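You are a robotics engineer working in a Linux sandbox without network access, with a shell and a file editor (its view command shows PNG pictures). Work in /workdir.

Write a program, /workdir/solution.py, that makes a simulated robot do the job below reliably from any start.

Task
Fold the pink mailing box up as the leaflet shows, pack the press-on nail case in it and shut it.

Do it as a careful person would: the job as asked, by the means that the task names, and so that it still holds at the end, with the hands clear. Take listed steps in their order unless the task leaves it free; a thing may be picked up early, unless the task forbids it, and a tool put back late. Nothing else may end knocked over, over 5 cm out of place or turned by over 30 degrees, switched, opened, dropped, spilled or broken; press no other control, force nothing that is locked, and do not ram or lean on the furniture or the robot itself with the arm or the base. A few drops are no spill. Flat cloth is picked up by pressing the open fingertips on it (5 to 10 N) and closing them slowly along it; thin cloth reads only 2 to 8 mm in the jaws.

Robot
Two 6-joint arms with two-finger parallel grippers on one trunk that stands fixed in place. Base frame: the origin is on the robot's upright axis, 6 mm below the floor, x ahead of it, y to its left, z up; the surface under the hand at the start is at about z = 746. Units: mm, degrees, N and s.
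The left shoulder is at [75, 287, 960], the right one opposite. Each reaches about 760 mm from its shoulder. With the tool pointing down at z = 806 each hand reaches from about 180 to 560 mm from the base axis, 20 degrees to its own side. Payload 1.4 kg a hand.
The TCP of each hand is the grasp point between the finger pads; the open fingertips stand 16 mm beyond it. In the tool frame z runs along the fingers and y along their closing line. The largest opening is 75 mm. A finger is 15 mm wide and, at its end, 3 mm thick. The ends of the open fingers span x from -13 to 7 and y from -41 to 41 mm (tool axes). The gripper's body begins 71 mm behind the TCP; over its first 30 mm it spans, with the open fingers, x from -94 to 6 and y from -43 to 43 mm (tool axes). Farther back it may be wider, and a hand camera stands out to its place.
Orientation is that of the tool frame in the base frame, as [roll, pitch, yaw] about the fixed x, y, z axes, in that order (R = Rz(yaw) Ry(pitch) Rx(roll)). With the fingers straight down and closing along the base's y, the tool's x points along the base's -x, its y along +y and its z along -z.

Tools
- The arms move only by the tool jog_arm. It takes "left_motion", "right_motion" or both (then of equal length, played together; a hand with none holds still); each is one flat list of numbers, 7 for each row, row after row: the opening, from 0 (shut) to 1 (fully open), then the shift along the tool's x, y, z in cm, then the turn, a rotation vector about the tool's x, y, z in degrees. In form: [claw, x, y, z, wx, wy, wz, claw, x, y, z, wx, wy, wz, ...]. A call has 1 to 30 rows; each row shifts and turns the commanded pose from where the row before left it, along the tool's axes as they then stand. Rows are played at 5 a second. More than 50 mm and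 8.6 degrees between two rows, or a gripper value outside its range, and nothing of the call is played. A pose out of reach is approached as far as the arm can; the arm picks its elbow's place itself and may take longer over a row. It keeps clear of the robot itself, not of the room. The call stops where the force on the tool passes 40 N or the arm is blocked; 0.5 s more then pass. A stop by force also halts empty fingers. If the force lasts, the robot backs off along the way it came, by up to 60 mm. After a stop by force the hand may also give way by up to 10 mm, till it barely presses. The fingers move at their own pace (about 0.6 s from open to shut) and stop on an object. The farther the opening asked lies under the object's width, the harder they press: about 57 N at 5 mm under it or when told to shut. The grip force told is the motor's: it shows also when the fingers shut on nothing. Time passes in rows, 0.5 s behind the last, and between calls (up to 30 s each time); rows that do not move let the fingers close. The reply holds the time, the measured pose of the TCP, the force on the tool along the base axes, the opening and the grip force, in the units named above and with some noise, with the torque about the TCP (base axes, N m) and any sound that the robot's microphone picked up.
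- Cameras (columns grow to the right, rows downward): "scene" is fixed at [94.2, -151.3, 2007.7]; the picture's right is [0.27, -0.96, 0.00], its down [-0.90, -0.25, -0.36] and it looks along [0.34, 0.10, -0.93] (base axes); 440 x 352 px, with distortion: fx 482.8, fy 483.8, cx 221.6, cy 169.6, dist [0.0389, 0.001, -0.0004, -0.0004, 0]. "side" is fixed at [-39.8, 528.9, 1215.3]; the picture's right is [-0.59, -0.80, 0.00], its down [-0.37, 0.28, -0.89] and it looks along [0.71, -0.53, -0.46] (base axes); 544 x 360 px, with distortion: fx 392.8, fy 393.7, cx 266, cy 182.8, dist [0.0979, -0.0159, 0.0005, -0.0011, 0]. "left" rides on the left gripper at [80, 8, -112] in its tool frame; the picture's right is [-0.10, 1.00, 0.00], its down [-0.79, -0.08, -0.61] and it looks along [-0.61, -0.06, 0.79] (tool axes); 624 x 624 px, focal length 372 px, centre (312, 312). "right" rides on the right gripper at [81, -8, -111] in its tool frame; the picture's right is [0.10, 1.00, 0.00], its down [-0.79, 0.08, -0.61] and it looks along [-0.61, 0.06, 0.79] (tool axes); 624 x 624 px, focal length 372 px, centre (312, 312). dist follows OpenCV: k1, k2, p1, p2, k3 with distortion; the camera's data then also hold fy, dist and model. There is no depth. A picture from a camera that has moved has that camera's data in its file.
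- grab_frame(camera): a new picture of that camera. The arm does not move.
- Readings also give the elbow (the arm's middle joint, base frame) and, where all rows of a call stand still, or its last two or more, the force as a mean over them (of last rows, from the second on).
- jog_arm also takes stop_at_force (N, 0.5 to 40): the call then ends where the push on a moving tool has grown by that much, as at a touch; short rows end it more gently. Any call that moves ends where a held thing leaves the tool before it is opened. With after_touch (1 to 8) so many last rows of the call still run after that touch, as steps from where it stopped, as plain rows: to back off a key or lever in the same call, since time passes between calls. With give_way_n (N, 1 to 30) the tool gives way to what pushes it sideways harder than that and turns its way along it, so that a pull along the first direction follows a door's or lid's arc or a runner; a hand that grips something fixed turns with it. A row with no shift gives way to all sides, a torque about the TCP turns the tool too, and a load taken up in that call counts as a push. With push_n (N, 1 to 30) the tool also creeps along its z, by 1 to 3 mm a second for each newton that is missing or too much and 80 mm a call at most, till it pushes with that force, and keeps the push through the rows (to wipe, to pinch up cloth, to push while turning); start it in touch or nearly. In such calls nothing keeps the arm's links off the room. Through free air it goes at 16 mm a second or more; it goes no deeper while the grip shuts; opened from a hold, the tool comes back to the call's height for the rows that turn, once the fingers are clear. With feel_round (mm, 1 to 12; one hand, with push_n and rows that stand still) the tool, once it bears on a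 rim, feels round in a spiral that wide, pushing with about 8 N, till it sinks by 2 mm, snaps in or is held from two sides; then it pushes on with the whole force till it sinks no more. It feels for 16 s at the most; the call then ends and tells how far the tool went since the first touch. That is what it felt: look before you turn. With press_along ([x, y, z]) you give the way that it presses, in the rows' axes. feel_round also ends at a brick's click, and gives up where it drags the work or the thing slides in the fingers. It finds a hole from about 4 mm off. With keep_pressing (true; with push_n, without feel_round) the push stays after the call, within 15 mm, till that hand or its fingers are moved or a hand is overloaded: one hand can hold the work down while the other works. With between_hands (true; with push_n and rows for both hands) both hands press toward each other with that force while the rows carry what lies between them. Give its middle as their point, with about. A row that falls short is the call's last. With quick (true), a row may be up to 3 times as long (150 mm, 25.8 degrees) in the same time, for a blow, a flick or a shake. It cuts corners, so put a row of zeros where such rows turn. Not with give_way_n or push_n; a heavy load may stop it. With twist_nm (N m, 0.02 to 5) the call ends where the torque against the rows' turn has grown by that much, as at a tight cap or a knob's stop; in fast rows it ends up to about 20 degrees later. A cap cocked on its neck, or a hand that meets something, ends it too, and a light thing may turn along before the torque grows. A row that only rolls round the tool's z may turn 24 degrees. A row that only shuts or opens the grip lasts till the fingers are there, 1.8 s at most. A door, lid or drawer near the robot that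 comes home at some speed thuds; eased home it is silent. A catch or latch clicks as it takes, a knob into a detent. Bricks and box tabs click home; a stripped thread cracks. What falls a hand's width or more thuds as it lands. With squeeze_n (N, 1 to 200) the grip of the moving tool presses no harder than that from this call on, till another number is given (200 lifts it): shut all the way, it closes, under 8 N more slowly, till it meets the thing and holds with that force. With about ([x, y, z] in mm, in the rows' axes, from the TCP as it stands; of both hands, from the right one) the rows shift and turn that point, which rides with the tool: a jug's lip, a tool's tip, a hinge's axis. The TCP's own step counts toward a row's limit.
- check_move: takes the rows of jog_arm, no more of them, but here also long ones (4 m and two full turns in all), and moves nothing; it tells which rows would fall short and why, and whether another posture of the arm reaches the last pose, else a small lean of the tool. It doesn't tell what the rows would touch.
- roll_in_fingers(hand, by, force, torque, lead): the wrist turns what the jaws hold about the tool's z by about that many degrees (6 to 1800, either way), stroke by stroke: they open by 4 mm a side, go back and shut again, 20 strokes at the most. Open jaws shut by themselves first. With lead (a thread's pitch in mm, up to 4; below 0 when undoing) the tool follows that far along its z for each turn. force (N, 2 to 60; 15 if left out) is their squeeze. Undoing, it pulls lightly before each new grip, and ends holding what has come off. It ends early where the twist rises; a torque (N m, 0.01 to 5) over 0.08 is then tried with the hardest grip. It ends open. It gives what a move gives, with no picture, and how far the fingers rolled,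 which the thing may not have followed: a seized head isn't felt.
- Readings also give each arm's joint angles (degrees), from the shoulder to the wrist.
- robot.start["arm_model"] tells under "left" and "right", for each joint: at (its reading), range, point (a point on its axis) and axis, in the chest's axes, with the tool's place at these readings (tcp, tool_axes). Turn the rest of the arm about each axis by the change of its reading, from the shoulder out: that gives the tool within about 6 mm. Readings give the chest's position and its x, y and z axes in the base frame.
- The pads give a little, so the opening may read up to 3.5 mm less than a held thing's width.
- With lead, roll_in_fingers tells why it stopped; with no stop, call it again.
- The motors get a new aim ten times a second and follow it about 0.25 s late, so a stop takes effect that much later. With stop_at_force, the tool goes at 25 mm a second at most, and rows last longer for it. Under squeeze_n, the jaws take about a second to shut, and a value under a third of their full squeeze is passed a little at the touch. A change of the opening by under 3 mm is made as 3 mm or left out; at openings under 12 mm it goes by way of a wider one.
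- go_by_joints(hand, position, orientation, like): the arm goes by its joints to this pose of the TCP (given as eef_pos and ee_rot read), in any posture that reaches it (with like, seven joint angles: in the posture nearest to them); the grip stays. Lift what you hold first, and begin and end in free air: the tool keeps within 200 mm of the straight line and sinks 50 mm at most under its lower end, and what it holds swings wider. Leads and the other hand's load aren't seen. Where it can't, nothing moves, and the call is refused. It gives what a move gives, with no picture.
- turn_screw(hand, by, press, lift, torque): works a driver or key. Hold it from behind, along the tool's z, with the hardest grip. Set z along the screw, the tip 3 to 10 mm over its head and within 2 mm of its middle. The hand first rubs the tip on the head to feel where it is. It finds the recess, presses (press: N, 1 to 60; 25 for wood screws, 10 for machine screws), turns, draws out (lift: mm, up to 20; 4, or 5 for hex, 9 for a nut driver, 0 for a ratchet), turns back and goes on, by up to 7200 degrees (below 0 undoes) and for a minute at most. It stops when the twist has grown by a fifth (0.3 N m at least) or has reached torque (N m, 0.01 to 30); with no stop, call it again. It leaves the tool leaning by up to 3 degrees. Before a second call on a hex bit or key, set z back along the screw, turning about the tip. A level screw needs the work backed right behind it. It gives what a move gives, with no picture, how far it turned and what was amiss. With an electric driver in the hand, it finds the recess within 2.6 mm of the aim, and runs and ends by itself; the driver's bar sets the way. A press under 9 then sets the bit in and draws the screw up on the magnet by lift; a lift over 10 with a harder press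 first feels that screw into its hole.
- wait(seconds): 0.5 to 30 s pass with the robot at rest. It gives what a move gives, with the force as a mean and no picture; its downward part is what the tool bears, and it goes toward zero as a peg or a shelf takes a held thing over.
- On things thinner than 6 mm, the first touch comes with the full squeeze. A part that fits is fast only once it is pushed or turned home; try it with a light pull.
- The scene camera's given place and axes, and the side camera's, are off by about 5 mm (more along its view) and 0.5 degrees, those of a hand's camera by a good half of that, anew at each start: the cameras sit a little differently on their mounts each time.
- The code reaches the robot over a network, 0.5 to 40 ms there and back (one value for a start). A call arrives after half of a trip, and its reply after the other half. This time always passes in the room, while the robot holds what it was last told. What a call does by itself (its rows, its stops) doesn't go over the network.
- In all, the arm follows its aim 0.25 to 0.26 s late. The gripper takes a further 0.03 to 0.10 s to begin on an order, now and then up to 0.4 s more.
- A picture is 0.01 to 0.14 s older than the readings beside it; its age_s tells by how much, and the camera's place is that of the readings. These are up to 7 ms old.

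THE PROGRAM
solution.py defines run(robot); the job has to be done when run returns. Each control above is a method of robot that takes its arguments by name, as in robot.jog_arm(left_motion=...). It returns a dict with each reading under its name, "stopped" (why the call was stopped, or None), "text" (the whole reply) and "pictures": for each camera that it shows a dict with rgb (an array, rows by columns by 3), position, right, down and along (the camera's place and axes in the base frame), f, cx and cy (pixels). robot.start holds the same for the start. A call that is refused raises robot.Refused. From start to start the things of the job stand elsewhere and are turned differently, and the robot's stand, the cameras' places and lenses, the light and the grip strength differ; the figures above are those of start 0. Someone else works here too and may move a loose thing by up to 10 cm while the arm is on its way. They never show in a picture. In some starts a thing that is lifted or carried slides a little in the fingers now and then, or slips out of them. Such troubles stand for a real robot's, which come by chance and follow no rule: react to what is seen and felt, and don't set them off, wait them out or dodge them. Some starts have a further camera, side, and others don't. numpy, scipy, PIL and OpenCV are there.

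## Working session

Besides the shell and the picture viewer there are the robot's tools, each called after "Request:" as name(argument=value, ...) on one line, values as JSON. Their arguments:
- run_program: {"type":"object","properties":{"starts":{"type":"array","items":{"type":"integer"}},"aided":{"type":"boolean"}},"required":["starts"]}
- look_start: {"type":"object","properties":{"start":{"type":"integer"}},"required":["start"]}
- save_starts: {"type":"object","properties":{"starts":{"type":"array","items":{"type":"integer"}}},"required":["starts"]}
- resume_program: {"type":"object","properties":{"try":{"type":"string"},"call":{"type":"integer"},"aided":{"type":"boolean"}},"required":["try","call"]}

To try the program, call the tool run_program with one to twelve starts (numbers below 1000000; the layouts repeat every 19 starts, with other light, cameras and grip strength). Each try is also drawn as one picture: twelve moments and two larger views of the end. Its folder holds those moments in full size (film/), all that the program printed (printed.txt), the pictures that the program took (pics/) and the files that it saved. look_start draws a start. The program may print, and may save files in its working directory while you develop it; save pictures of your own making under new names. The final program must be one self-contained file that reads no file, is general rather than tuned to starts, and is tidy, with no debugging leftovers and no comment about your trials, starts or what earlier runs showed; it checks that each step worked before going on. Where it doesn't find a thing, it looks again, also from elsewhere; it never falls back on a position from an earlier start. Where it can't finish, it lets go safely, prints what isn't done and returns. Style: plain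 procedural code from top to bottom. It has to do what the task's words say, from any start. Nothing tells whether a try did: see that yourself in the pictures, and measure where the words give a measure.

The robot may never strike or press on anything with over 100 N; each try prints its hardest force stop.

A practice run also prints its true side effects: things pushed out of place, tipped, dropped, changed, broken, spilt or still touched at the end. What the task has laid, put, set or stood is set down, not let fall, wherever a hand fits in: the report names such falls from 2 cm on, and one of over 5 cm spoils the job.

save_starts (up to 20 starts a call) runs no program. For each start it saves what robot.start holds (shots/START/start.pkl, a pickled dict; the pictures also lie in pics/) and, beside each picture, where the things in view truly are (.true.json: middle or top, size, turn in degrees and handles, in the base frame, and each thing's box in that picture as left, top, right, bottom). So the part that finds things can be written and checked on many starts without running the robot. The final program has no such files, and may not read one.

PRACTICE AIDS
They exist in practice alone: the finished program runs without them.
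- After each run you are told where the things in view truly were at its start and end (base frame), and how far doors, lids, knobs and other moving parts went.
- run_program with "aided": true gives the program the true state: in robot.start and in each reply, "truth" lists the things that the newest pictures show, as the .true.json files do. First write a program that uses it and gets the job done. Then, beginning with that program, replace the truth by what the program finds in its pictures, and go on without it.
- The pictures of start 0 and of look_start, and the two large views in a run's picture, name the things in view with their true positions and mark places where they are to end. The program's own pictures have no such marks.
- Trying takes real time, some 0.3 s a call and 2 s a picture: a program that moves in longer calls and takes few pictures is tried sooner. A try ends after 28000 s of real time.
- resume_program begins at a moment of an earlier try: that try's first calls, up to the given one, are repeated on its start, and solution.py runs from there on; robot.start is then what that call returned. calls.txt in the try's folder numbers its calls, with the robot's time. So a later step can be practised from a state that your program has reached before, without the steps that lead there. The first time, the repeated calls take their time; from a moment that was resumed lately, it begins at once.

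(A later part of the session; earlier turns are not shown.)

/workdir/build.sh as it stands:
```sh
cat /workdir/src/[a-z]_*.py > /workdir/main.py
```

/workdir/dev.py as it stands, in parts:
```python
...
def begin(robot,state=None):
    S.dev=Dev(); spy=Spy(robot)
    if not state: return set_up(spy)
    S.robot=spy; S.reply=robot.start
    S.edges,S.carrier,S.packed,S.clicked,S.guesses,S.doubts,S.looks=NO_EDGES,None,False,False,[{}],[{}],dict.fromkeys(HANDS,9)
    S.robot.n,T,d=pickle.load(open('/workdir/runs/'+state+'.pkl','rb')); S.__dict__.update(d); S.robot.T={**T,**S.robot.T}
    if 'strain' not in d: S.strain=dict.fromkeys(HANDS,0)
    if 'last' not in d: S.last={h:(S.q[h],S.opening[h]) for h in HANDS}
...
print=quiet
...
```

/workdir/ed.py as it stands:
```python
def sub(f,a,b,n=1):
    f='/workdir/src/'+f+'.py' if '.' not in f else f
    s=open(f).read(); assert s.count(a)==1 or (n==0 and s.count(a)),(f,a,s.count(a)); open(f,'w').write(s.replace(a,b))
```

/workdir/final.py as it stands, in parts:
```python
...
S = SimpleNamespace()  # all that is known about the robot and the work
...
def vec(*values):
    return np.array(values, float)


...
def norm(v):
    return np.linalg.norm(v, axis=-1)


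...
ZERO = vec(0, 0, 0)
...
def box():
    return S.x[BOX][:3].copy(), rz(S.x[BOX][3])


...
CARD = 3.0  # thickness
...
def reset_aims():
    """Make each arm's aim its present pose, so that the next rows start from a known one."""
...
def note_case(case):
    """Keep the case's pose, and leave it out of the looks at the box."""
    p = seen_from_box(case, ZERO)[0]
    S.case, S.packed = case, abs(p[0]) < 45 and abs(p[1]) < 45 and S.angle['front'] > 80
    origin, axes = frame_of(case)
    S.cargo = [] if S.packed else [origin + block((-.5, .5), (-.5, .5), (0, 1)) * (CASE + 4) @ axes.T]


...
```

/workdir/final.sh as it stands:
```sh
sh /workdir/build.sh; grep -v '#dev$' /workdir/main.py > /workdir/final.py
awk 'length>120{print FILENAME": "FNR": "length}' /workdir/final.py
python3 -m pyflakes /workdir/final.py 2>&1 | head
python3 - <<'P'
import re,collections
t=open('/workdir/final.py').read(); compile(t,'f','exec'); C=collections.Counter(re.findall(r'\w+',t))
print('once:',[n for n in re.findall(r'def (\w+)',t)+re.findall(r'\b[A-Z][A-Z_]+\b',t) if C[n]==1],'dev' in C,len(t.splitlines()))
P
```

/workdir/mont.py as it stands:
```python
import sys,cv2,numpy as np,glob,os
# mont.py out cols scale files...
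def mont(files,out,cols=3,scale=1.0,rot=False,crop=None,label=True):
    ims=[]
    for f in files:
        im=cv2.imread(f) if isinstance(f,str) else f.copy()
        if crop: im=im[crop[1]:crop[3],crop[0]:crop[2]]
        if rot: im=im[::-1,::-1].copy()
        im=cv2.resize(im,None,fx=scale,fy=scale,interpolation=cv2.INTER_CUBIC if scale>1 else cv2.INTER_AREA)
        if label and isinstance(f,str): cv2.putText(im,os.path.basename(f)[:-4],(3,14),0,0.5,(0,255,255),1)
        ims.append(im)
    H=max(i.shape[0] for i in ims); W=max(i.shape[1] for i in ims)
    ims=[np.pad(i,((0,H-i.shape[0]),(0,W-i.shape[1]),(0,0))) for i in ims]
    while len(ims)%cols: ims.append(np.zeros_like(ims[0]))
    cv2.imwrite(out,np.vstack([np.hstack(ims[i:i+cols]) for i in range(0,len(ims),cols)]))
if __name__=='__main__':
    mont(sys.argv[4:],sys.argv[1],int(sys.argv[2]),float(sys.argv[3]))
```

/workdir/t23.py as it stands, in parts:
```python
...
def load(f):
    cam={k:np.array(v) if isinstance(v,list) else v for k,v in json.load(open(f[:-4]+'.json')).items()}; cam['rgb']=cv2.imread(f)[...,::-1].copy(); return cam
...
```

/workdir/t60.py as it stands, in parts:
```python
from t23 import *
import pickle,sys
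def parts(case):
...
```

```bash
cd /workdir && sed -i 's/^import pickle,sys/import pickle,sys,builtins; print=builtins.print/' t60.py && python3 t60.py; sed -n 455,530p runs/122_start118/calls.txt | awk '{printf "%s:%s:%s ", $1,$2,substr($4,1,2)}'
```

```text
[416.   48.  736.1  15.3] ((array([0.6, 0.8]), np.float64(187.49836107340894)), (array([-0.7, -0.7]), np.float64(-680.4038538741568)))
461 [667.  38. 262.] here: card 0 edge 0 rate -103 | to [-80. -70.] card 0 edge 0 rate 5 | edge gap 217
468 [613. -40. 261.] here: card 0 edge 0 rate -0 | to [-20. -10.] card 0 edge 0 rate 5 | edge gap 122
473 [606. -43. 261.] here: card 0 edge 0 rate -0 | to [-10. -10.] card 0 edge 0 rate 5 | edge gap 116
478 [606. -43. 261.] here: card 0 edge 0 rate -0 | to [-10. -10.] card 0 edge 0 rate 5 | edge gap 116
483 [606. -43. 261.] here: card 0 edge 0 rate -0 | to [-10. -10.] card 0 edge 0 rate 5 | edge gap 116
493 [606. -45. 261.] here: card 0 edge 0 rate 0 | to [-10.   0.] card 0 edge 0 rate 5 | edge gap 114
508 [608. -43. 261.] here: card 0 edge 0 rate 0 | to [-10. -10.] card 0 edge 0 rate 5 | edge gap 117
523 [607. -46. 262.] here: card 0 edge 0 rate 2 | to [-10.   0.] card 0 edge 0 rate 4 | edge gap 113
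[[ 67  58  50  42  33  33  32  25  19  20  21  22  24  25  27  28  29]
 [ 61  53  44  36  28  24  17  10   8  10  11  13  14  15  17  18  20]
 [ 55  47  39  31  22  14   6   0   0   0   1   3   4   6   7   9  10]
 [ 50  42  33  25  17   8   0   0   0   0   0   0   0   0   1   3   5]
 [ 44  36  28  19  11   3   0   0   0   0   0   1   2   4   6   8  10]
 [ 39  30  22  14   5   0   0   0   1   3   4   6   7   9  14  21  29]
 [ 33  25  16   8   0   1   1   2   3   4   6   7  11  15  19  23  27]
 [ 28  20  11   3   0   2   3   4   5   6   7   8  12  16  21  25  29]
 [ 26  18  10   4   4   5   5   6   6   7   8   9  11  15  20  24  28]
 [ 26  18  10  10  10  10  12  13  16  18  21  24  28  32  36  41  46]
 [ 41  32  29  29  30  31  32  34  36  38  41  44  48  52  56  61  66]
 [ 56  50  49  50  50  51  52  54  56  58  61  64  68  72  76  80  85]
 [ 71  70  70  70  70  71  72  74  76  78  81  84  88  91  96 100 105]]
[[  10   10    9    9    9    9    9    9    9    8    8    8    8    8    8    8    8]
 [  10   10    9    9    9    9    8    8    8    8    8    8    8    8    6    7    7]
 [  11   10    9    9    8    8    8    8    8    8    8    6    5    5    5    5    5]
 [  10   10   10    9    8    8    7    6    5    5    5    5    5    5    4    2    0]
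 [   9    9    9    9    8    6    5    5    5    5    5    4    3    1   -1   -3   -5]
 [   8    8    8    8    7    6    5    5    4    2    1   -1   -2   -4   -9  -16  -24]
 [   6    6    6    6    5    4    4    3    2    1   -1   -2   -6  -10  -14  -18  -22]
 [   5    5    5    5    5    3    2    1    0   -1   -2   -3   -7  -11  -16  -20  -24]
 [   0    1    1    1    1    0    0   -1   -1   -2   -3   -4   -6  -10  -15  -19  -23]
 [  -5   -5   -5   -5   -5   -5   -7   -8  -11  -13  -16  -19  -23  -27  -31  -36  -41]
 [ -25  -24  -24  -24  -25  -26  -27  -29  -31  -33  -36  -39  -43  -47  -51  -56  -61]
 [ -45  -45  -44  -45  -45  -46  -47  -49  -51  -53  -56  -59  -63  -67  -71  -75  -80]
 [ -66  -65  -65  -65  -65  -66  -67  -69  -71  -73  -76  -79  -83  -86  -91  -95 -100]]
[414.1   3.1 735.8  14.9] ((array([0.8, 0.5]), np.float64(219.02758474028684)), (array([-0.9, -0.4]), np.float64(-692.0959302406851)))
441 [ 652. -281.  267.] here: card 0 edge 0 rate -73 | to [-60.   0.] card 0 edge 0 rate 10 | edge gap 185
448 [ 631. -266.   87.] here: card 0 edge 0 rate -30 | to [-40.   0.] card 0 edge 0 rate 10 | edge gap 175
455 [ 624. -255.   86.] here: card 0 edge 0 rate -13 | to [-30.   0.] card 0 edge 0 rate 10 | edge gap 176
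462 [ 623. -245.   85.] here: card 0 edge 0 rate -5 | to [-30.   0.] card 0 edge 0 rate 10 | edge gap 179
467 [ 623. -245.   86.] here: card 0 edge 0 rate -9 | to [-30.   0.] card 0 edge 0 rate 10 | edge gap 180
474 [ 626. -234.   85.] here: card 0 edge 0 rate -7 | to [-30.   0.] card 0 edge 0 rate 10 | edge gap 188
481 [ 626. -226.   85.] here: card 0 edge 0 rate -6 | to [-30.   0.] card 0 edge 0 rate 10 | edge gap 192
507 [ 628. -196.   83.] here: card 0 edge 0 rate -1 | to [-30.   0.] card 0 edge 0 rate 9 | edge gap 210
533 [ 624. -168.  264.] here: card 0 edge 0 rate 1 | to [-20.   0.] card 0 edge 0 rate 8 | edge gap 221
[[  0   0   0   0   0   0   0   0   0   0   0   0   0   0   0   0   0]
 [  0   0   0   0   0   0   0   0   0   0   0   0   0   0   0   0   0]
 [  0   0   0   0   0   0   0   0   0   0   0   0   0   0   0   0   0]
 [  0   0   0   0   0   0   0   0   0   0   0   0   0   0   0   0   0]
 [  0   0   0   0   0   0   0   0   0   0   0   0   0   0   0   0   0]
 [  2   2   1   1   0   0   0   0   0   0   0   0   0   0   0   1   2]
 [  9   7   6   6   6   5   5   4   4   4   3   3   3   3   3   2   3]
 [ 28  25  22  19  17  16  14  13  11  10   9   9   8   8   8   8   8]
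 [ 48  45  42  39  37  36  34  33  31  29  27  25  24  23  22  22  22]
 [ 68  65  62  59  57  56  55  53  51  50  47  46  44  43  43  42  42]
 [ 88  85  82  79  78  76  75  73  72  70  68  66  64  63  63  63  63]
 [107 104 102 100  98  96  95  93  92  90  88  86  85  84  83  83  83]
 [127 124 122 120 118 116 115 113 112 110 108 106 105 104 103 103 103]]
[[  13   13   13   13   13   13   13   12   11   11   10   10    9    9    9    9    9]
 [  12   12   11   11   11   11   11   11   11   11   10   10    9    9    8    8    8]
 [  10   10   10   10   10   10   10   10   10   10   10   10   10    9    8    8    8]
 [  10   10   10   10   10   10   10    9    8    9    9    9    9    9    8    7    5]
 [   8    8    8    8    8    8    8    8    8    7    7    7    7    6    6    6    5]
 [   3    3    4    4    5    5    5    6    6    6    6    6    6    6    5    4    3]
 [  -4   -2   -1   -1   -1    0    0    1    1    1    2    2    2    2    2    3    2]
 [ -23  -20  -17  -14  -12  -11   -9   -8   -6   -5   -4   -4   -3   -3   -3   -3   -3]
 [ -43  -40  -37  -34  -32  -31  -29  -28  -26  -24  -22  -20  -19  -18  -17  -17  -17]
 [ -63  -60  -57  -54  -52  -51  -50  -48  -46  -45  -42  -41  -39  -38  -38  -37  -37]
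 [ -83  -80  -77  -74  -73  -71  -70  -68  -67  -65  -63  -61  -59  -58  -58  -58  -58]
 [-102  -99  -97  -95  -93  -91  -90  -88  -87  -85  -83  -81  -80  -79  -78  -78  -78]
 [-122 -119 -117 -115 -113 -111 -110 -108 -107 -105 -103 -101 -100  -99  -98  -98  -98]]
455:1045.5:gr 456:1053.7:jo 457:1059.0:jo 458:1059.0:gr 459:1065.6:jo 460:1065.6:gr 461:1073.6:jo 462:1078.4:jo 463:1078.4:gr 464:1085.5:jo 465:1085.5:gr 466:1093.5:jo 467:1098.9:jo 468:1098.9:gr 469:1099.4:gr 470:1103.8:jo 471:1103.8:gr 472:1107.4:jo 473:1107.4:gr 474:1114.5:jo 475:1114.5:gr 476:1119.0:jo 477:1123.9:jo 478:1126.3:jo 479:1126.3:gr 480:1129.3:jo 481:1129.4:gr 482:1135.5:jo 483:1135.5:gr 484:1141.0:jo 485:1144.7:jo 486:1148.0:jo 487:1149.2:jo 488:1150.3:jo 489:1151.5:jo 490:1152.6:jo 491:1153.8:jo 492:1154.9:jo 493:1156.0:jo 494:1157.2:jo 495:1158.3:jo 496:1158.4:gr 497:1162.5:jo 498:1162.5:gr 499:1164.1:jo 500:1164.2:gr 501:1170.3:jo 502:1171.9:jo 503:1173.0:jo 504:1174.2:jo 505:1175.3:jo 506:1176.5:jo 507:1177.8:jo 508:1179.0:jo 509:1179.0:gr 510:1180.8:jo 511:1181.9:jo 512:1182.0:gr 513:1183.5:jo 514:1184.7:jo 515:1184.7:gr 516:1186.5:jo 517:1187.7:jo 518:1187.7:gr 519:1189.6:jo 520:1190.8:jo 521:1190.8:gr 522:1192.5:jo 523:1193.6:jo 524:1193.7:gr 525:1195.3:jo 526:1196.4:jo 527:1196.5:gr 528:1198.1:jo 529:1199.3:jo 530:1199.3:gr 
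```

Request:
save_starts(starts=[118,121])

```text
shots/118: start.pkl, pics/000_scene.true.json, pics/000_right.true.json, pics/000_left.true.json, pics/000_side.true.json
shots/121: start.pkl, pics/000_scene.true.json, pics/000_right.true.json, pics/000_left.true.json, pics/000_side.true.json
```

```bash
cd /workdir && ls runs/122_start121/pics | grep png | awk '$1>="441" && $1<="545"' | tr '\n' ' '; python3 mont.py tmp/m.png 4 0.55 $(ls runs/122_start121/pics/*.png | awk -F/ '$4>="441" && $4<="482"' | head -20)
```

```text
441_scene.png 443_right.png 445_right.png 448_scene.png 450_right.png 452_right.png 455_scene.png 457_right.png 459_right.png 462_scene.png 463_scene.png 465_right.png 467_scene.png 469_right.png 471_right.png 474_scene.png 476_right.png 478_right.png 481_scene.png 483_right.png 485_right.png 488_scene.png 489_scene.png 491_right.png 493_scene.png 495_right.png 497_right.png 500_scene.png 502_right.png 504_right.png 507_scene.png 509_right.png 511_right.png 514_scene.png 515_scene.png 517_right.png 519_scene.png 521_right.png 523_right.png 526_scene.png 528_right.png 530_right.png 533_scene.png 535_right.png 537_right.png 541_right.png 543_left.png 
```

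View /workdir/tmp/m.png

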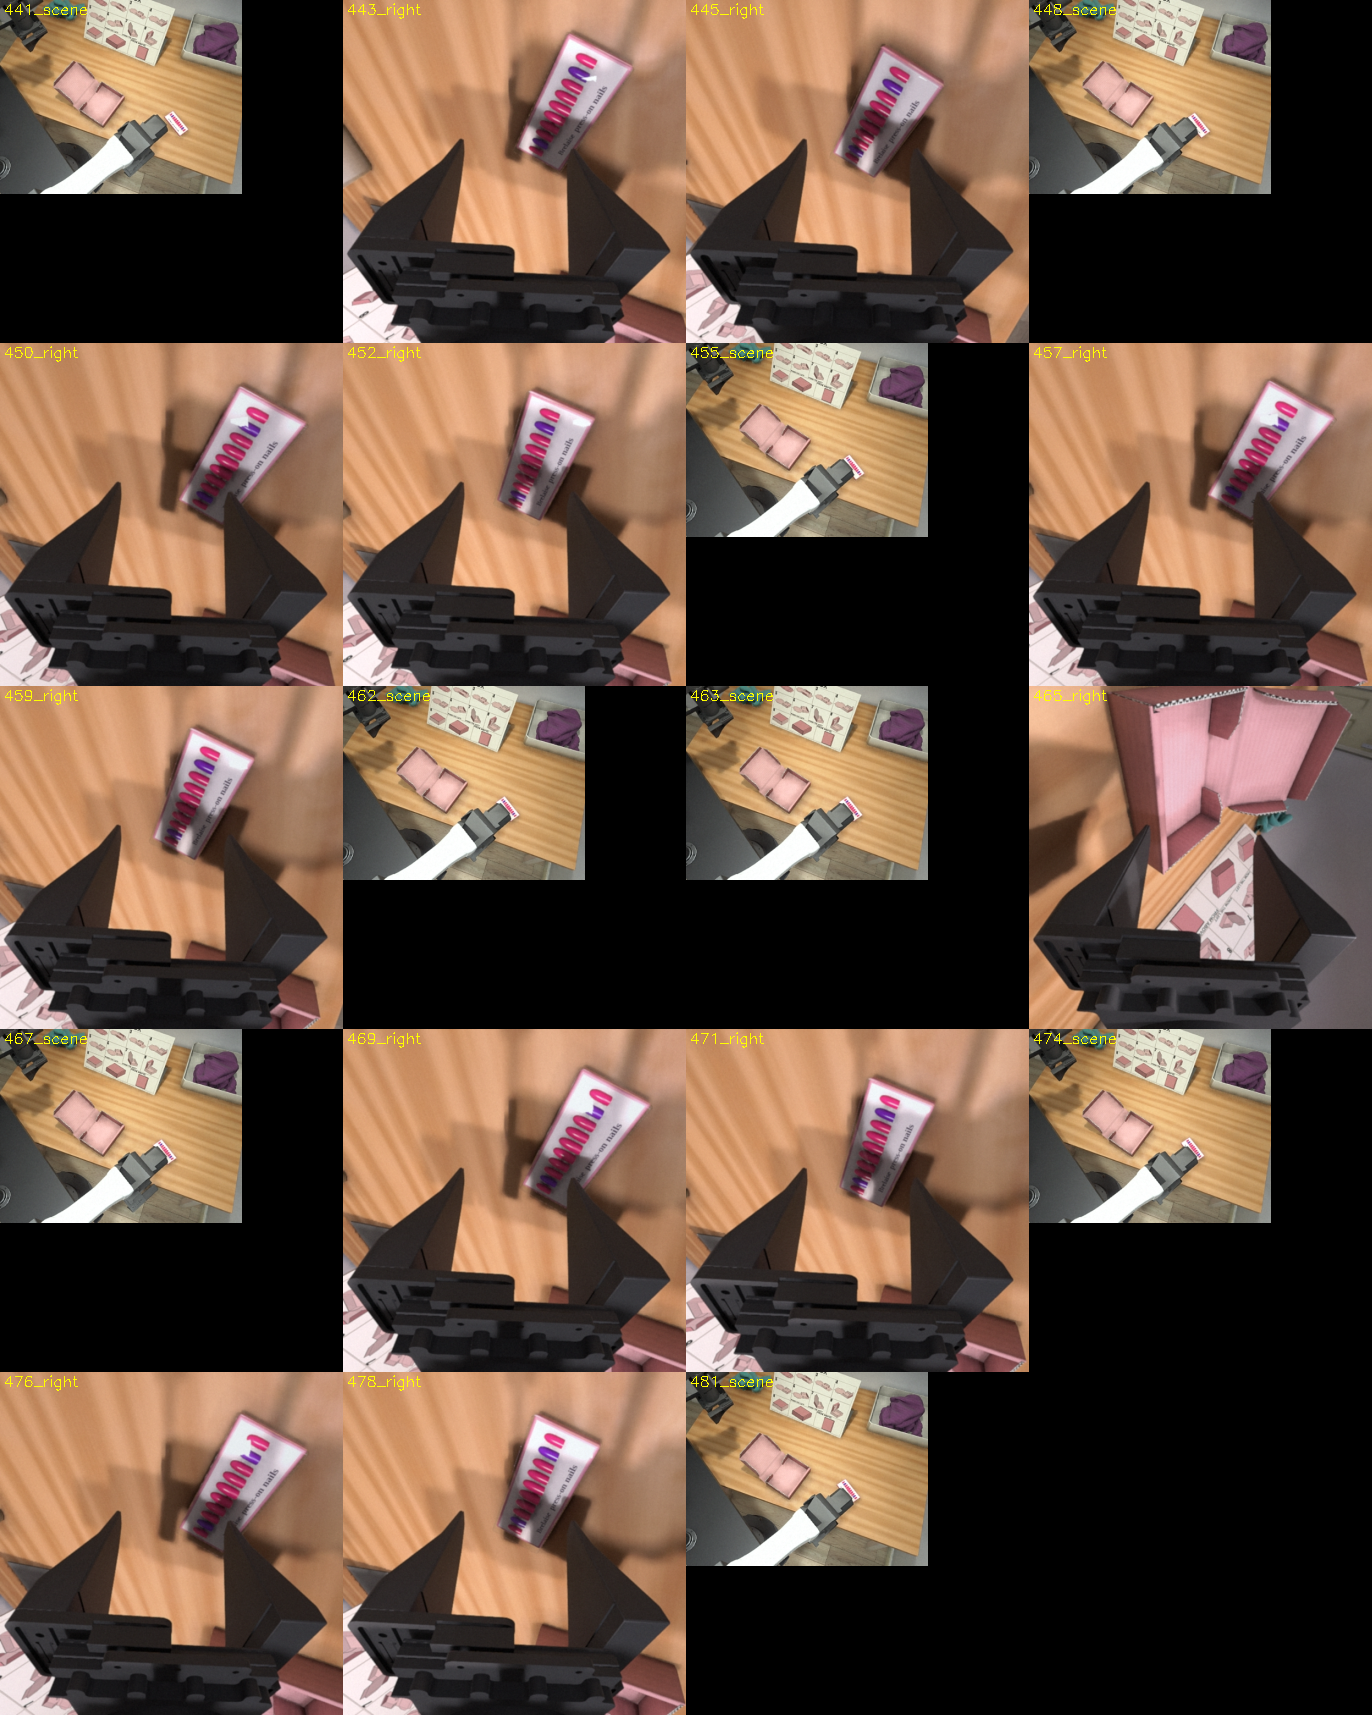

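```bash
cd /workdir && python3 - <<'EOF'
import json
for s in (118,121):
    T=json.load(open(f'shots/{s}/pics/000_scene.true.json'))
    T=T if isinstance(T,list) else T.get('things',T)
    for t in T:
        if 'nail case' in t['name'] or t['name']=='pink mailing box': print(s,t)
EOF
cat runs/122_start121/pics/441_scene.json; echo; grep -h -E "shift case|  case " runs/*/dev.txt | tail -70
```

```text
118 {'name': 'pink mailing box', 'centre': [437.0, 188.0, 737.0], 'size': [173.0, 138.0, 3.0], 'yaw': 89.0, 'tilt': 0, 'foot_top_z': [735.0, 738.0], 'box': [156, 139, 257, 234]}
118 {'name': 'press-on nail case', 'centre': [662.0, 37.0, 746.0], 'size': [112.0, 54.0, 22.0], 'yaw': -99.0, 'tilt': 0, 'foot_top_z': [735.0, 757.0], 'box': [296, 119, 351, 171]}
121 {'name': 'pink mailing box', 'centre': [517.0, 9.0, 734.0], 'size': [173.0, 138.0, 3.0], 'yaw': 48.0, 'tilt': 0, 'foot_top_z': [733.0, 736.0], 'box': [182, 140, 237, 202]}
121 {'name': 'press-on nail case', 'centre': [643.0, -288.0, 744.0], 'size': [112.0, 54.0, 22.0], 'yaw': -94.0, 'tilt': 0, 'foot_top_z': [733.0, 755.0], 'box': [298, 200, 343, 248]}
{"position": [259.6, -365.3, 1770.7], "right": [0.7784, -0.6278, 0.0], "down": [-0.572, -0.7091, -0.4123], "along": [0.2588, 0.3209, -0.9111], "f": 416.5, "cx": 221.6, "cy": 169.6, "fy": 417.4, "dist": [0.0389, 0.001, -0.0004, -0.0004, 0], "model": "radial", "age_s": 0.042}
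  case r 1.09 [0.3 2.  1. ] [-6.5  7.5  0. ]
  shift case [ 648.9 -287.9  265. ] [ 588.9 -287.9  734.7] right 7 [-0.1  0.3 -0.9]
  case r 1.21 [-12.4  -5.1   1. ] [-6.5 -5.1  0. ]
  case r 1.15 [-6.1 -1.7  0. ] [-0.4 -1.8  1. ]
  shift case [ 633.  -290.4  273. ] [ 583.  -300.4  746.2] right 6 [ 0.   0.3 -0.9]
  case r 1.05 [ 0.  0. -3.] [-1.   5.6 -3. ]
  case r 1.06 [ 2.3 -3.8  1. ] [0.4 2.  2. ]
  case r 0.99 [ 0.  0. -2.] [-1.7  5.9 -1. ]
  shift case [655.1 -30.4 303. ] [605.1  -0.4 739. ] right 6 [ 0.   0.5 -0.8]
  case r 1.07 [-3.2 12.2  0. ] [-11.1  -6.1  -1. ]
  case l 0.83 [-1.  13.4 -2. ] [-9.2 -5.6 -2. ]
  shift case [ 373.3 -193.2  120. ] [ 463.3 -283.2  740.3] right 12 [ 0.  0. -1.]
  case r 1.17 [ 7.4 -9.7 -2. ] [-0.3  0.1  0. ]
  case r 1.16 [ 1.9 -3.5 -2. ] [-4.5 -1.8  0. ]
  shift case [667.5 -35.5 260. ] [597.5 -65.5 741.5] right 8 [-0.3  0.6 -0.7]
  case r 1.14 [ 7.9 13.   2. ] [-4.6 13.5  1. ]
  case r 1.08 [2.1 1.9 4. ] [-2.5 15.3  5. ]
  case r 1.11 [10.8  4.4  1. ] [-1.1  6.7  0. ]
  case r 1.16 [ 8.5 -2.8 -1. ] [11.   3.6 -1. ]
  shift case [ 591.3 -140.   203. ] [ 611.3 -160.   735.9] right 4 [-0.3  0.1 -0.9]
  case r 1.05 [ 8.8 -4.7  2. ] [6.1 0.3 3. ]
  case r 1.14 [-0.4 -4.5 -1. ] [-5.1 -0.3 -1. ]
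  case r 0.87 [-63.6   8.3  -1. ] [ 5. -0.  0.]
  case r 1.12 [-19.7   3.5   1. ] [-7.7  3.4  1. ]
  case r 1.08 [ 0. -0. -2.] [-7.7  3.4 -1. ]
  case r 1.15 [-1.8 -0.9  0. ] [-3.1  2.1  1. ]
  shift case [ 592.3 -168.3  167. ] [ 592.3 -218.3  735.6] right 6 [-0.3 -0.2 -0.9]
  case r 1.20 [  0.5 -14.6  -1. ] [ -9.2 -14.9  -1. ]
  case r 1.28 [  2.4 -15.    0. ] [ -7.9 -14.5  -1. ]
  case r 1.27 [ 1.9 -0.6 -2. ] [ -6. -15.  -3.]
  shift case [681.4 -28.2 261. ] [601.4 -68.2 742.3] right 9 [-0.5  0.5 -0.7]
  case r 1.11 [-5.9  0.9  0. ] [-4.6  8.7  0. ]
  case r 1.14 [-4.3 -1.3 -1. ] [-2.2  6.9  0. ]
  shift case [ 606.8 -123.7  348. ] [ 626.8 -143.7  741.5] right 4 [ 0.3  0.2 -0.9]
  case r 1.19 [22.6  2.9  4. ] [-3.6  4.2  3. ]
  case r 1.17 [ 5.5 -3.2 -4. ] [ 1.9  1.  -1. ]
  case r 1.22 [18.7  3.1  2. ] [-7.8  5.7  1. ]
  case r 1.24 [-0.3 -2.   0. ] [-8.1  3.7  1. ]
  shift case [662.2 -11.2 304. ] [682.2 -11.2 738. ] right 3 [ 0.   0.7 -0.7]
  case r 1.01 [-10.3  -9.7   1. ] [-11.2  -8.8   1. ]
  shift case [681.7  -7.  305. ] [611.7  23.  739.6] right 8 [ 0.   0.7 -0.7]
  case r 0.99 [-11.   -5.2   0. ] [-12.3  -6.2   1. ]
  case l 0.91 [-11.1  -5.1   1. ] [-10.7  -6.1   2. ]
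  shift case [621.3 -79.4 354. ] [651.3 -89.4 744.1] right 4 [ 0.5  0.3 -0.8]
  case r 1.05 [ 1.9 11.9 -3. ] [-3.8  7.5 -3. ]
  case r 1.00 [-12.    0.8   2. ] [-17.8   8.    1. ]
  case r 1.23 [18.8  2.8  1. ] [-7.7  5.4  0. ]
  case r 1.24 [-0.3 -2.   2. ] [-8.   3.4  2. ]
  case r 1.23 [16.5  4.3  3. ] [-10.    5.6   2. ]
  case r 1.23 [ 1.8 -2.2  0. ] [-8.2  3.4  2. ]
  case r 1.07 [-23.9  -2.6  -3. ] [ 1.6  2.5 -2. ]
  case r 1.02 [ 4.4 -1.   3. ] [6.  1.6 1. ]
  case r 1.02 [-0.8  6.3  1. ] [-11.4   4.2   0. ]
  case r 1.14 [11.7  3.5  0. ] [-2.4  1.8  0. ]
  shift case [ 375.9 -208.8  118. ] [ 455.9 -278.8  741.4] right 10 [ 0.  0. -1.]
  case r 1.21 [3.5 1.9 0. ] [-1.5 -3.9  0. ]
  case r 1.19 [ 2.7 -0.8  0. ] [-2.  -3.4  0. ]
  shift case [675.2 -41.4 261. ] [595.2 -61.4 741.3] right 8 [-0.3  0.6 -0.7]
  case r 1.03 [ 3.1 15.8  5. ] [-1.7 10.4  5. ]
  case r 0.92 [2. 4. 4.] [ 0.3 14.4  9. ]
  case r 1.11 [3.4 7.5 0. ] [-1.6  3.8 -1. ]
  case r 1.19 [-4.4  1.   1. ] [-2.4 -4.9  1. ]
  case r 1.08 [-17.    7.1   0. ] [-9.4  1.7  1. ]
  case r 1.02 [ 2.4  1.5 -3. ] [-7.   3.2 -2. ]
  shift case [ 606.8 -123.7  348. ] [ 626.8 -143.7  740.8] right 4 [ 0.3  0.2 -0.9]
  case r 1.19 [22.8  1.3  0. ] [-3.4  2.6 -1. ]
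  case r 1.16 [ 7.4 -3.6  0. ] [ 4. -1. -1.]
  case r 1.24 [19.2  4.4  1. ] [-4.9  5.4 -1. ]
  case r 1.23 [-2.3 -1.7  3. ] [-7.1  3.7  2. ]
  case r 1.10 [-2.2  9.7  0. ] [2.5 0.4 0. ]
```

```bash
cd /workdir && cp -r src tmp/src_122 && python3 - <<'EOF'
from ed import sub
sub('c_find',"""    blurred = cam['position'][2] - box()[0][2] > 600
    return vec(*pose) if score > (.6 if blurred else .74) else None""",
"""    afar = cam['position'][2] - box()[0][2] > 600
    return vec(*pose) + afar * S.scene_offset if score > (.6 if afar else .74) else None""")
sub('g_case',"""        note_case(case)
        print('  case', hand[0]""","""        note_case(case)
        if norm(shift[:2]) < 45:  # a small shift is the scene camera's error
            S.scene_offset = S.scene_offset + shift * [1, 1, 0]
        print('  case', hand[0]""")
sub('z_run',"""    S.missed = []
    reset_aims()""","""    S.missed, S.scene_offset = [], ZERO
    reset_aims()""")
EOF
sed -i 's/^    S.robot=spy; S.reply=robot.start$/    S.robot=spy; S.reply=robot.start; S.scene_offset=ZERO; S.missed=[]/' dev.py
grep -n "find_case" src/*.py; sh build.sh; sh final.sh; diff final.py tmp/final_122.py; cp final.py solution.py; python3 -c "import solution"; grep -n "^S\b\|^S =" -B3 -A14 src/a_base.py
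```

```text
src/c_find.py:50:def find_case(cam, middle, half):
src/g_case.py:19:        case = find_case(cam, *WORKSPACE)
src/g_case.py:31:        case = find_case(picture(hand), S.case[:2], 190)
python3.13: No module named pyflakes
once: ['run', 'INTER_LINEAR', 'BORDER_REPLICATE', 'BORDER_CONSTANT'] False 1683
625,626c625,626
<     afar = cam['position'][2] - box()[0][2] > 600
<     return vec(*pose) + afar * S.scene_offset if score > (.6 if afar else .74) else None
---
>     blurred = cam['position'][2] - box()[0][2] > 600
>     return vec(*pose) if score > (.6 if blurred else .74) else None
1336,1337d1335
<         if norm(shift[:2]) < 45:  # a small shift is the scene camera's error
<             S.scene_offset = S.scene_offset + shift * [1, 1, 0]
1612c1610
<     S.missed, S.scene_offset = [], ZERO
---
>     S.missed = []
11-import numpy as np
12-from scipy.spatial.transform import Rotation
13-
14:S = SimpleNamespace()  # all that is known about the robot and the work
15-LEFT, RIGHT = HANDS = ('left', 'right')
16-OTHER = {LEFT: RIGHT, RIGHT: LEFT}
17-
18-
19-class Balked(Exception):
20-    """A step could not be carried through."""
21-
22-
23-def need(condition, trouble):
24-    if not condition:
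25-        raise Balked(trouble)
26-
27-
28-# ---------------------------------------------------------------- geometry
```

```bash
cd /workdir && python3 - <<'EOF'
from ed import sub
sub('g_case',"""    S.cargo, S.carrier, goal = [], hand, turn @ grip + [0, 6, CARD]
""","""    S.cargo, S.carrier, S.scene_offset = [], hand, ZERO
    goal = turn @ grip + [0, 6, CARD]
""")
sub('g_case',"# a small shift is the scene camera's error","# a small shift is the scene camera's error at this place")
EOF
sh build.sh; sh final.sh; cp final.py solution.py; cp final.py tmp/final_123.py; python3 -c "import solution"
```

```text
python3.13: No module named pyflakes
once: ['run', 'INTER_LINEAR', 'BORDER_REPLICATE', 'BORDER_CONSTANT'] False 1684
```

Request:
run_program(starts=[124,125,126,127,128,129,130,131,132,135,137,140])

```text
start 124: the program ran to its end; ended at 1064 s after 500 calls; force stops 0; side effects: none; picture: runs/124_start124/film.png
truly, at the start (base frame, mm): pink mailing box middle [484.0, -33.0, 749.0], turned 30.0 degrees; press-on nail case middle [634.0, -296.0, 759.0], turned -87.0 degrees; pink mailing box inside top [483.0, -32.0, 751.0], turned 30.0 degrees; pink mailing box left lid wing middle [309.0, 72.0, 749.0], turned to 0.0 degrees (shut 90.0, open 0.0); pink mailing box lid middle [395.0, 119.0, 749.0], turned to 0.0 degrees (shut 90.0, open 0.0); pink mailing box lid flap middle [354.0, 189.0, 749.0], turned to 0.0 degrees (shut 90.0, open 0.0); pink mailing box left back ear middle [345.0, -10.0, 749.0], turned to 0.0 degrees (shut 90.0, open 0.0); pink mailing box back wall middle [438.0, 45.0, 749.0], turned to -0.0 degrees (shut 90.0, open 0.0); pink mailing box right lid wing middle [478.0, 171.0, 749.0], turned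 to 0.0 degrees (shut 90.0, open 0.0); pink mailing box left side middle [390.0, -88.0, 749.0], turned to 0.0 degrees (shut 90.0, open 0.0); pink mailing box right back ear middle [531.0, 99.0, 749.0], turned to 0.0 degrees (shut 90.0, open 0.0); pink mailing box right side middle [577.0, 21.0, 749.0], turned to 0.0 degrees (shut 90.0, open 0.0); pink mailing box left front ear middle [437.0, -168.0, 749.0], turned to -0.0 degrees (shut 90.0, open 0.0); pink mailing box front wall middle [530.0, -112.0, 749.0], turned to -0.0 degrees (shut 90.0, open 0.0); pink mailing box wall top middle [542.0, -133.0, 749.0], turned to -0.0 degrees (shut 90.0, open 0.0); pink mailing box right front ear middle [624.0, -59.0, 749.0], turned to -0.0 degrees (shut 90.0, open 0.0)
truly, at the end (base frame, mm): pink mailing box middle [424.0, -15.0, 749.0], turned 15.0 degrees; press-on nail case middle [416.0, -18.0, 762.0], turned 15.0 degrees; pink mailing box inside top [424.0, -13.0, 751.0], turned 15.0 degrees; pink mailing box left front ear middle [384.0, -94.0, 771.0], turned to 89.5 degrees (shut 90.0, open 0.0); pink mailing box wall top middle [442.0, -78.0, 792.0], turned to 89.1 degrees (shut 90.0, open 0.0); pink mailing box front wall middle [443.0, -82.0, 771.0], turned to 89.3 degrees (shut 90.0, open 0.0); pink mailing box back wall middle [406.0, 53.0, 771.0], turned to 87.2 degrees (shut 90.0, open 0.0); pink mailing box inner wall middle [441.0, -75.0, 771.0], turned to 90.0 degrees (shut 90.0, open 0.0); pink mailing box left side middle [341.0, -38.0, 771.0], turned to 89.4 degrees (shut 90.0, open 0.0); pink mailing box lid flap middle [440.0, -70.0, 771.0], turned to 85.1 degrees (shut 90.0, open 0.0); pink mailing box left back ear middle [347.0, 32.0, 771.0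], turned to 89.4 degrees (shut 90.0, open 0.0); pink mailing box left lid wing middle [346.0, -31.0, 774.0], turned to 97.6 degrees (shut 90.0, open 0.0); pink mailing box right back ear middle [467.0, 65.0, 771.0], turned to 89.4 degrees (shut 90.0, open 0.0); pink mailing box lid middle [423.0, -8.0, 790.0], turned to 94.4 degrees (shut 90.0, open 0.0); pink mailing box right front ear middle [499.0, -63.0, 771.0], turned to 89.5 degrees (shut 90.0, open 0.0); teal towel middle [537.0, 539.0, 776.0], its own corners [[451.0, 636.0, 748.0], [554.0, 536.0, 748.0], [669.0, 521.0, 748.0], [484.0, 580.0, 812.0]], 17% lying open
truly, parts that move: pink mailing box left lid wing turns from 90 (shut) to 0 (open) degrees: 0 at the start, 0 to 172 on the way, 97.6 at the end; pink mailing box lid turns from 90 (shut) to 0 (open) degrees: 0 at the start, -0.1 to 94.4 on the way, 94.4 at the end; pink mailing box lid flap turns from 90 (shut) to 0 (open) degrees: 0 at the start, 0 to 127.5 on the way, 85.1 at the end; pink mailing box left back ear turns from 90 (shut) to 0 (open) degrees: 0 at the start, -15.1 to 172 on the way, 89.4 at the end; pink mailing box back wall turns from 90 (shut) to 0 (open) degrees: -0 at the start, -0.5 to 90.7 on the way, 87.2 at the end; pink mailing box right lid wing turns from 90 (shut) to 0 (open) degrees: 0 at the start, 0 to 172 on the way, 95.8 at the end; pink mailing box left side turns from 90 (shut) to 0 (open) degrees: 0 at the start, 0 to 141.7 on the way, 89.4 at the end; pink mailing box right back ear turns from 90 (shut) to 0 (open) degrees: 0 at the start, -8.9 to 172 on the way, 89.4 at the end

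start 125: the program ran to its end; ended at 1036 s after 499 calls; force stops 0; side effects: none; picture: runs/124_start125/film.png
truly, at the start (base frame, mm): pink mailing box middle [525.0, 154.0, 745.0], turned 16.0 degrees; press-on nail case middle [633.0, -125.0, 754.0], turned -11.0 degrees; pink mailing box inside top [525.0, 155.0, 746.0], turned 16.0 degrees; pink mailing box left back ear middle [397.0, 211.0, 745.0], turned to 0.0 degrees (shut 90.0, open 0.0); pink mailing box left lid wing middle [382.0, 299.0, 745.0], turned to 0.0 degrees (shut 90.0, open 0.0); pink mailing box left side middle [421.0, 124.0, 745.0], turned to 0.0 degrees (shut 90.0, open 0.0); pink mailing box left front ear middle [447.0, 35.0, 745.0], turned to -0.0 degrees (shut 90.0, open 0.0); pink mailing box back wall middle [501.0, 241.0, 745.0], turned to -0.0 degrees (shut 90.0, open 0.0); pink mailing box lid middle [477.0, 323.0, 745.0], turned to 0.0 degrees (shut 90.0, open 0.0); pink mailing box lid flap middle [455.0, 401.0, 745.0], turned to 0.0 degrees (shut 90.0, open 0.0); pink mailing box front wall middle [550.0, 66.0, 745.0], turned to -0.0 degrees (shut 90.0, open 0.0); pink mailing box wall top middle [557.0, 42.0, 745.0], turned to -0.0 degrees (shut 90.0, open 0.0); pink mailing box inner wall middle [564.0, 19.0, 745.0], turned to 0.0 degrees (shut 90.0, open 0.0); pink mailing box right lid wing middle [571.0, 353.0, 745.0], turned to 0.0 degrees (shut 90.0, open 0.0); pink mailing box right back ear middle [605.0, 270.0, 745.0], turned to 0.0 degrees (shut 90.0, open 0.0); pink mailing box right side middle [629.0, 183.0, 745.0], turned to 0.0 degrees (shut 90.0, open 0.0)
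truly, at the end (base frame, mm): pink mailing box middle [424.0, -8.0, 745.0], turned 15.0 degrees; press-on nail case middle [422.0, -4.0, 757.0], turned 16.0 degrees; pink mailing box inside top [423.0, -6.0, 746.0], turned 15.0 degrees; pink mailing box left front ear middle [384.0, -87.0, 766.0], turned to 89.5 degrees (shut 90.0, open 0.0); pink mailing box wall top middle [441.0, -72.0, 788.0], turned to 90.9 degrees (shut 90.0, open 0.0); pink mailing box back wall middle [405.0, 60.0, 766.0], turned to 87.2 degrees (shut 90.0, open 0.0); pink mailing box front wall middle [442.0, -75.0, 766.0], turned to 89.3 degrees (shut 90.0, open 0.0); pink mailing box left back ear middle [346.0, 39.0, 766.0], turned to 89.3 degrees (shut 90.0, open 0.0); pink mailing box inner wall middle [440.0, -68.0, 766.0], turned to 88.1 degrees (shut 90.0, open 0.0); pink mailing box left side middle [340.0, -31.0, 766.0], turned to 89.6 degrees (shut 90.0, open 0.0); pink mailing box lid flap middle [439.0, -64.0, 766.0], turned to 84.9 degrees (shut 90.0, open 0.0); pink mailing box left lid wing middle [346.0, -24.0, 770.0], turned to 98.4 degrees (shut 90.0, open 0.0); pink mailing box right back ear middle [466.0, 72.0, 766.0], turned to 89.3 degrees (shut 90.0, open 0.0); pink mailing box lid middle [422.0, -1.0, 786.0], turned to 94.7 degrees (shut 90.0, open 0.0); pink mailing box right front ear middle [499.0, -56.0, 766.0], turned to 89.5 degrees (shut 90.0, open 0.0); pink mailing box right lid wing middle [500.0, 18.0, 769.0], turned to 96.8 degrees (shut 90.0, open 0.0)
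truly, parts that move: pink mailing box left back ear turns from 90 (shut) to 0 (open) degrees: 0 at the start, -15.2 to 172 on the way, 89.3 at the end; pink mailing box left lid wing turns from 90 (shut) to 0 (open) degrees: 0 at the start, 0 to 172 on the way, 98.4 at the end; pink mailing box left side turns from 90 (shut) to 0 (open) degrees: 0 at the start, 0 to 141.4 on the way, 89.6 at the end; pink mailing box left front ear turns from 90 (shut) to 0 (open) degrees: -0 at the start, -15.1 to 172 on the way, 89.5 at the end; pink mailing box back wall turns from 90 (shut) to 0 (open) degrees: -0 at the start, -0.6 to 90.7 on the way, 87.2 at the end; pink mailing box lid turns from 90 (shut) to 0 (open) degrees: 0 at the start, -0.1 to 94.7 on the way, 94.7 at the end; pink mailing box lid flap turns from 90 (shut) to 0 (open) degrees: 0 at the start, 0 to 122.8 on the way, 84.9 at the end; pink mailing box front wall turns from 90 (shut) to 0 (open) degrees: -0 at the start, -0.1 to 91.1 on the way, 89.3 at the end
Trouble with the left hand's survey: the box is not where it was

start 126: the program ran to its end; ended at 991 s after 474 calls; force stops 0; side effects: none; picture: runs/124_start126/film.png
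truly, at the start (base frame, mm): pink mailing box middle [442.0, 228.0, 742.0], turned 76.0 degrees; press-on nail case middle [663.0, -12.0, 752.0], turned -56.0 degrees; pink mailing box inside top [440.0, 229.0, 744.0], turned 76.0 degrees; pink mailing box lid middle [270.0, 270.0, 742.0], turned to 0.0 degrees (shut 90.0, open 0.0); pink mailing box back wall middle [354.0, 250.0, 742.0], turned to -0.0 degrees (shut 90.0, open 0.0); pink mailing box right lid wing middle [291.0, 366.0, 742.0], turned to 0.0 degrees (shut 90.0, open 0.0); pink mailing box left lid wing middle [245.0, 175.0, 742.0], turned to 0.0 degrees (shut 90.0, open 0.0); pink mailing box lid flap middle [192.0, 289.0, 742.0], turned to 0.0 degrees (shut 90.0, open 0.0); pink mailing box right back ear middle [380.0, 354.0, 742.0], turned to 0.0 degrees (shut 90.0, open 0.0); pink mailing box left back ear middle [329.0, 145.0, 742.0], turned to 0.0 degrees (shut 90.0, open 0.0); pink mailing box right side middle [467.0, 334.0, 742.0], turned to 0.0 degrees (shut 90.0, open 0.0); pink mailing box left side middle [416.0, 123.0, 742.0], turned to 0.0 degrees (shut 90.0, open 0.0); pink mailing box front wall middle [530.0, 207.0, 742.0], turned to -0.0 degrees (shut 90.0, open 0.0); pink mailing box right front ear middle [557.0, 312.0, 742.0], turned to -0.0 degrees (shut 90.0, open 0.0); pink mailing box left front ear middle [507.0, 102.0, 742.0], turned to -0.0 degrees (shut 90.0, open 0.0); pink mailing box wall top middle [554.0, 201.0, 742.0], turned to -0.0 degrees (shut 90.0, open 0.0)
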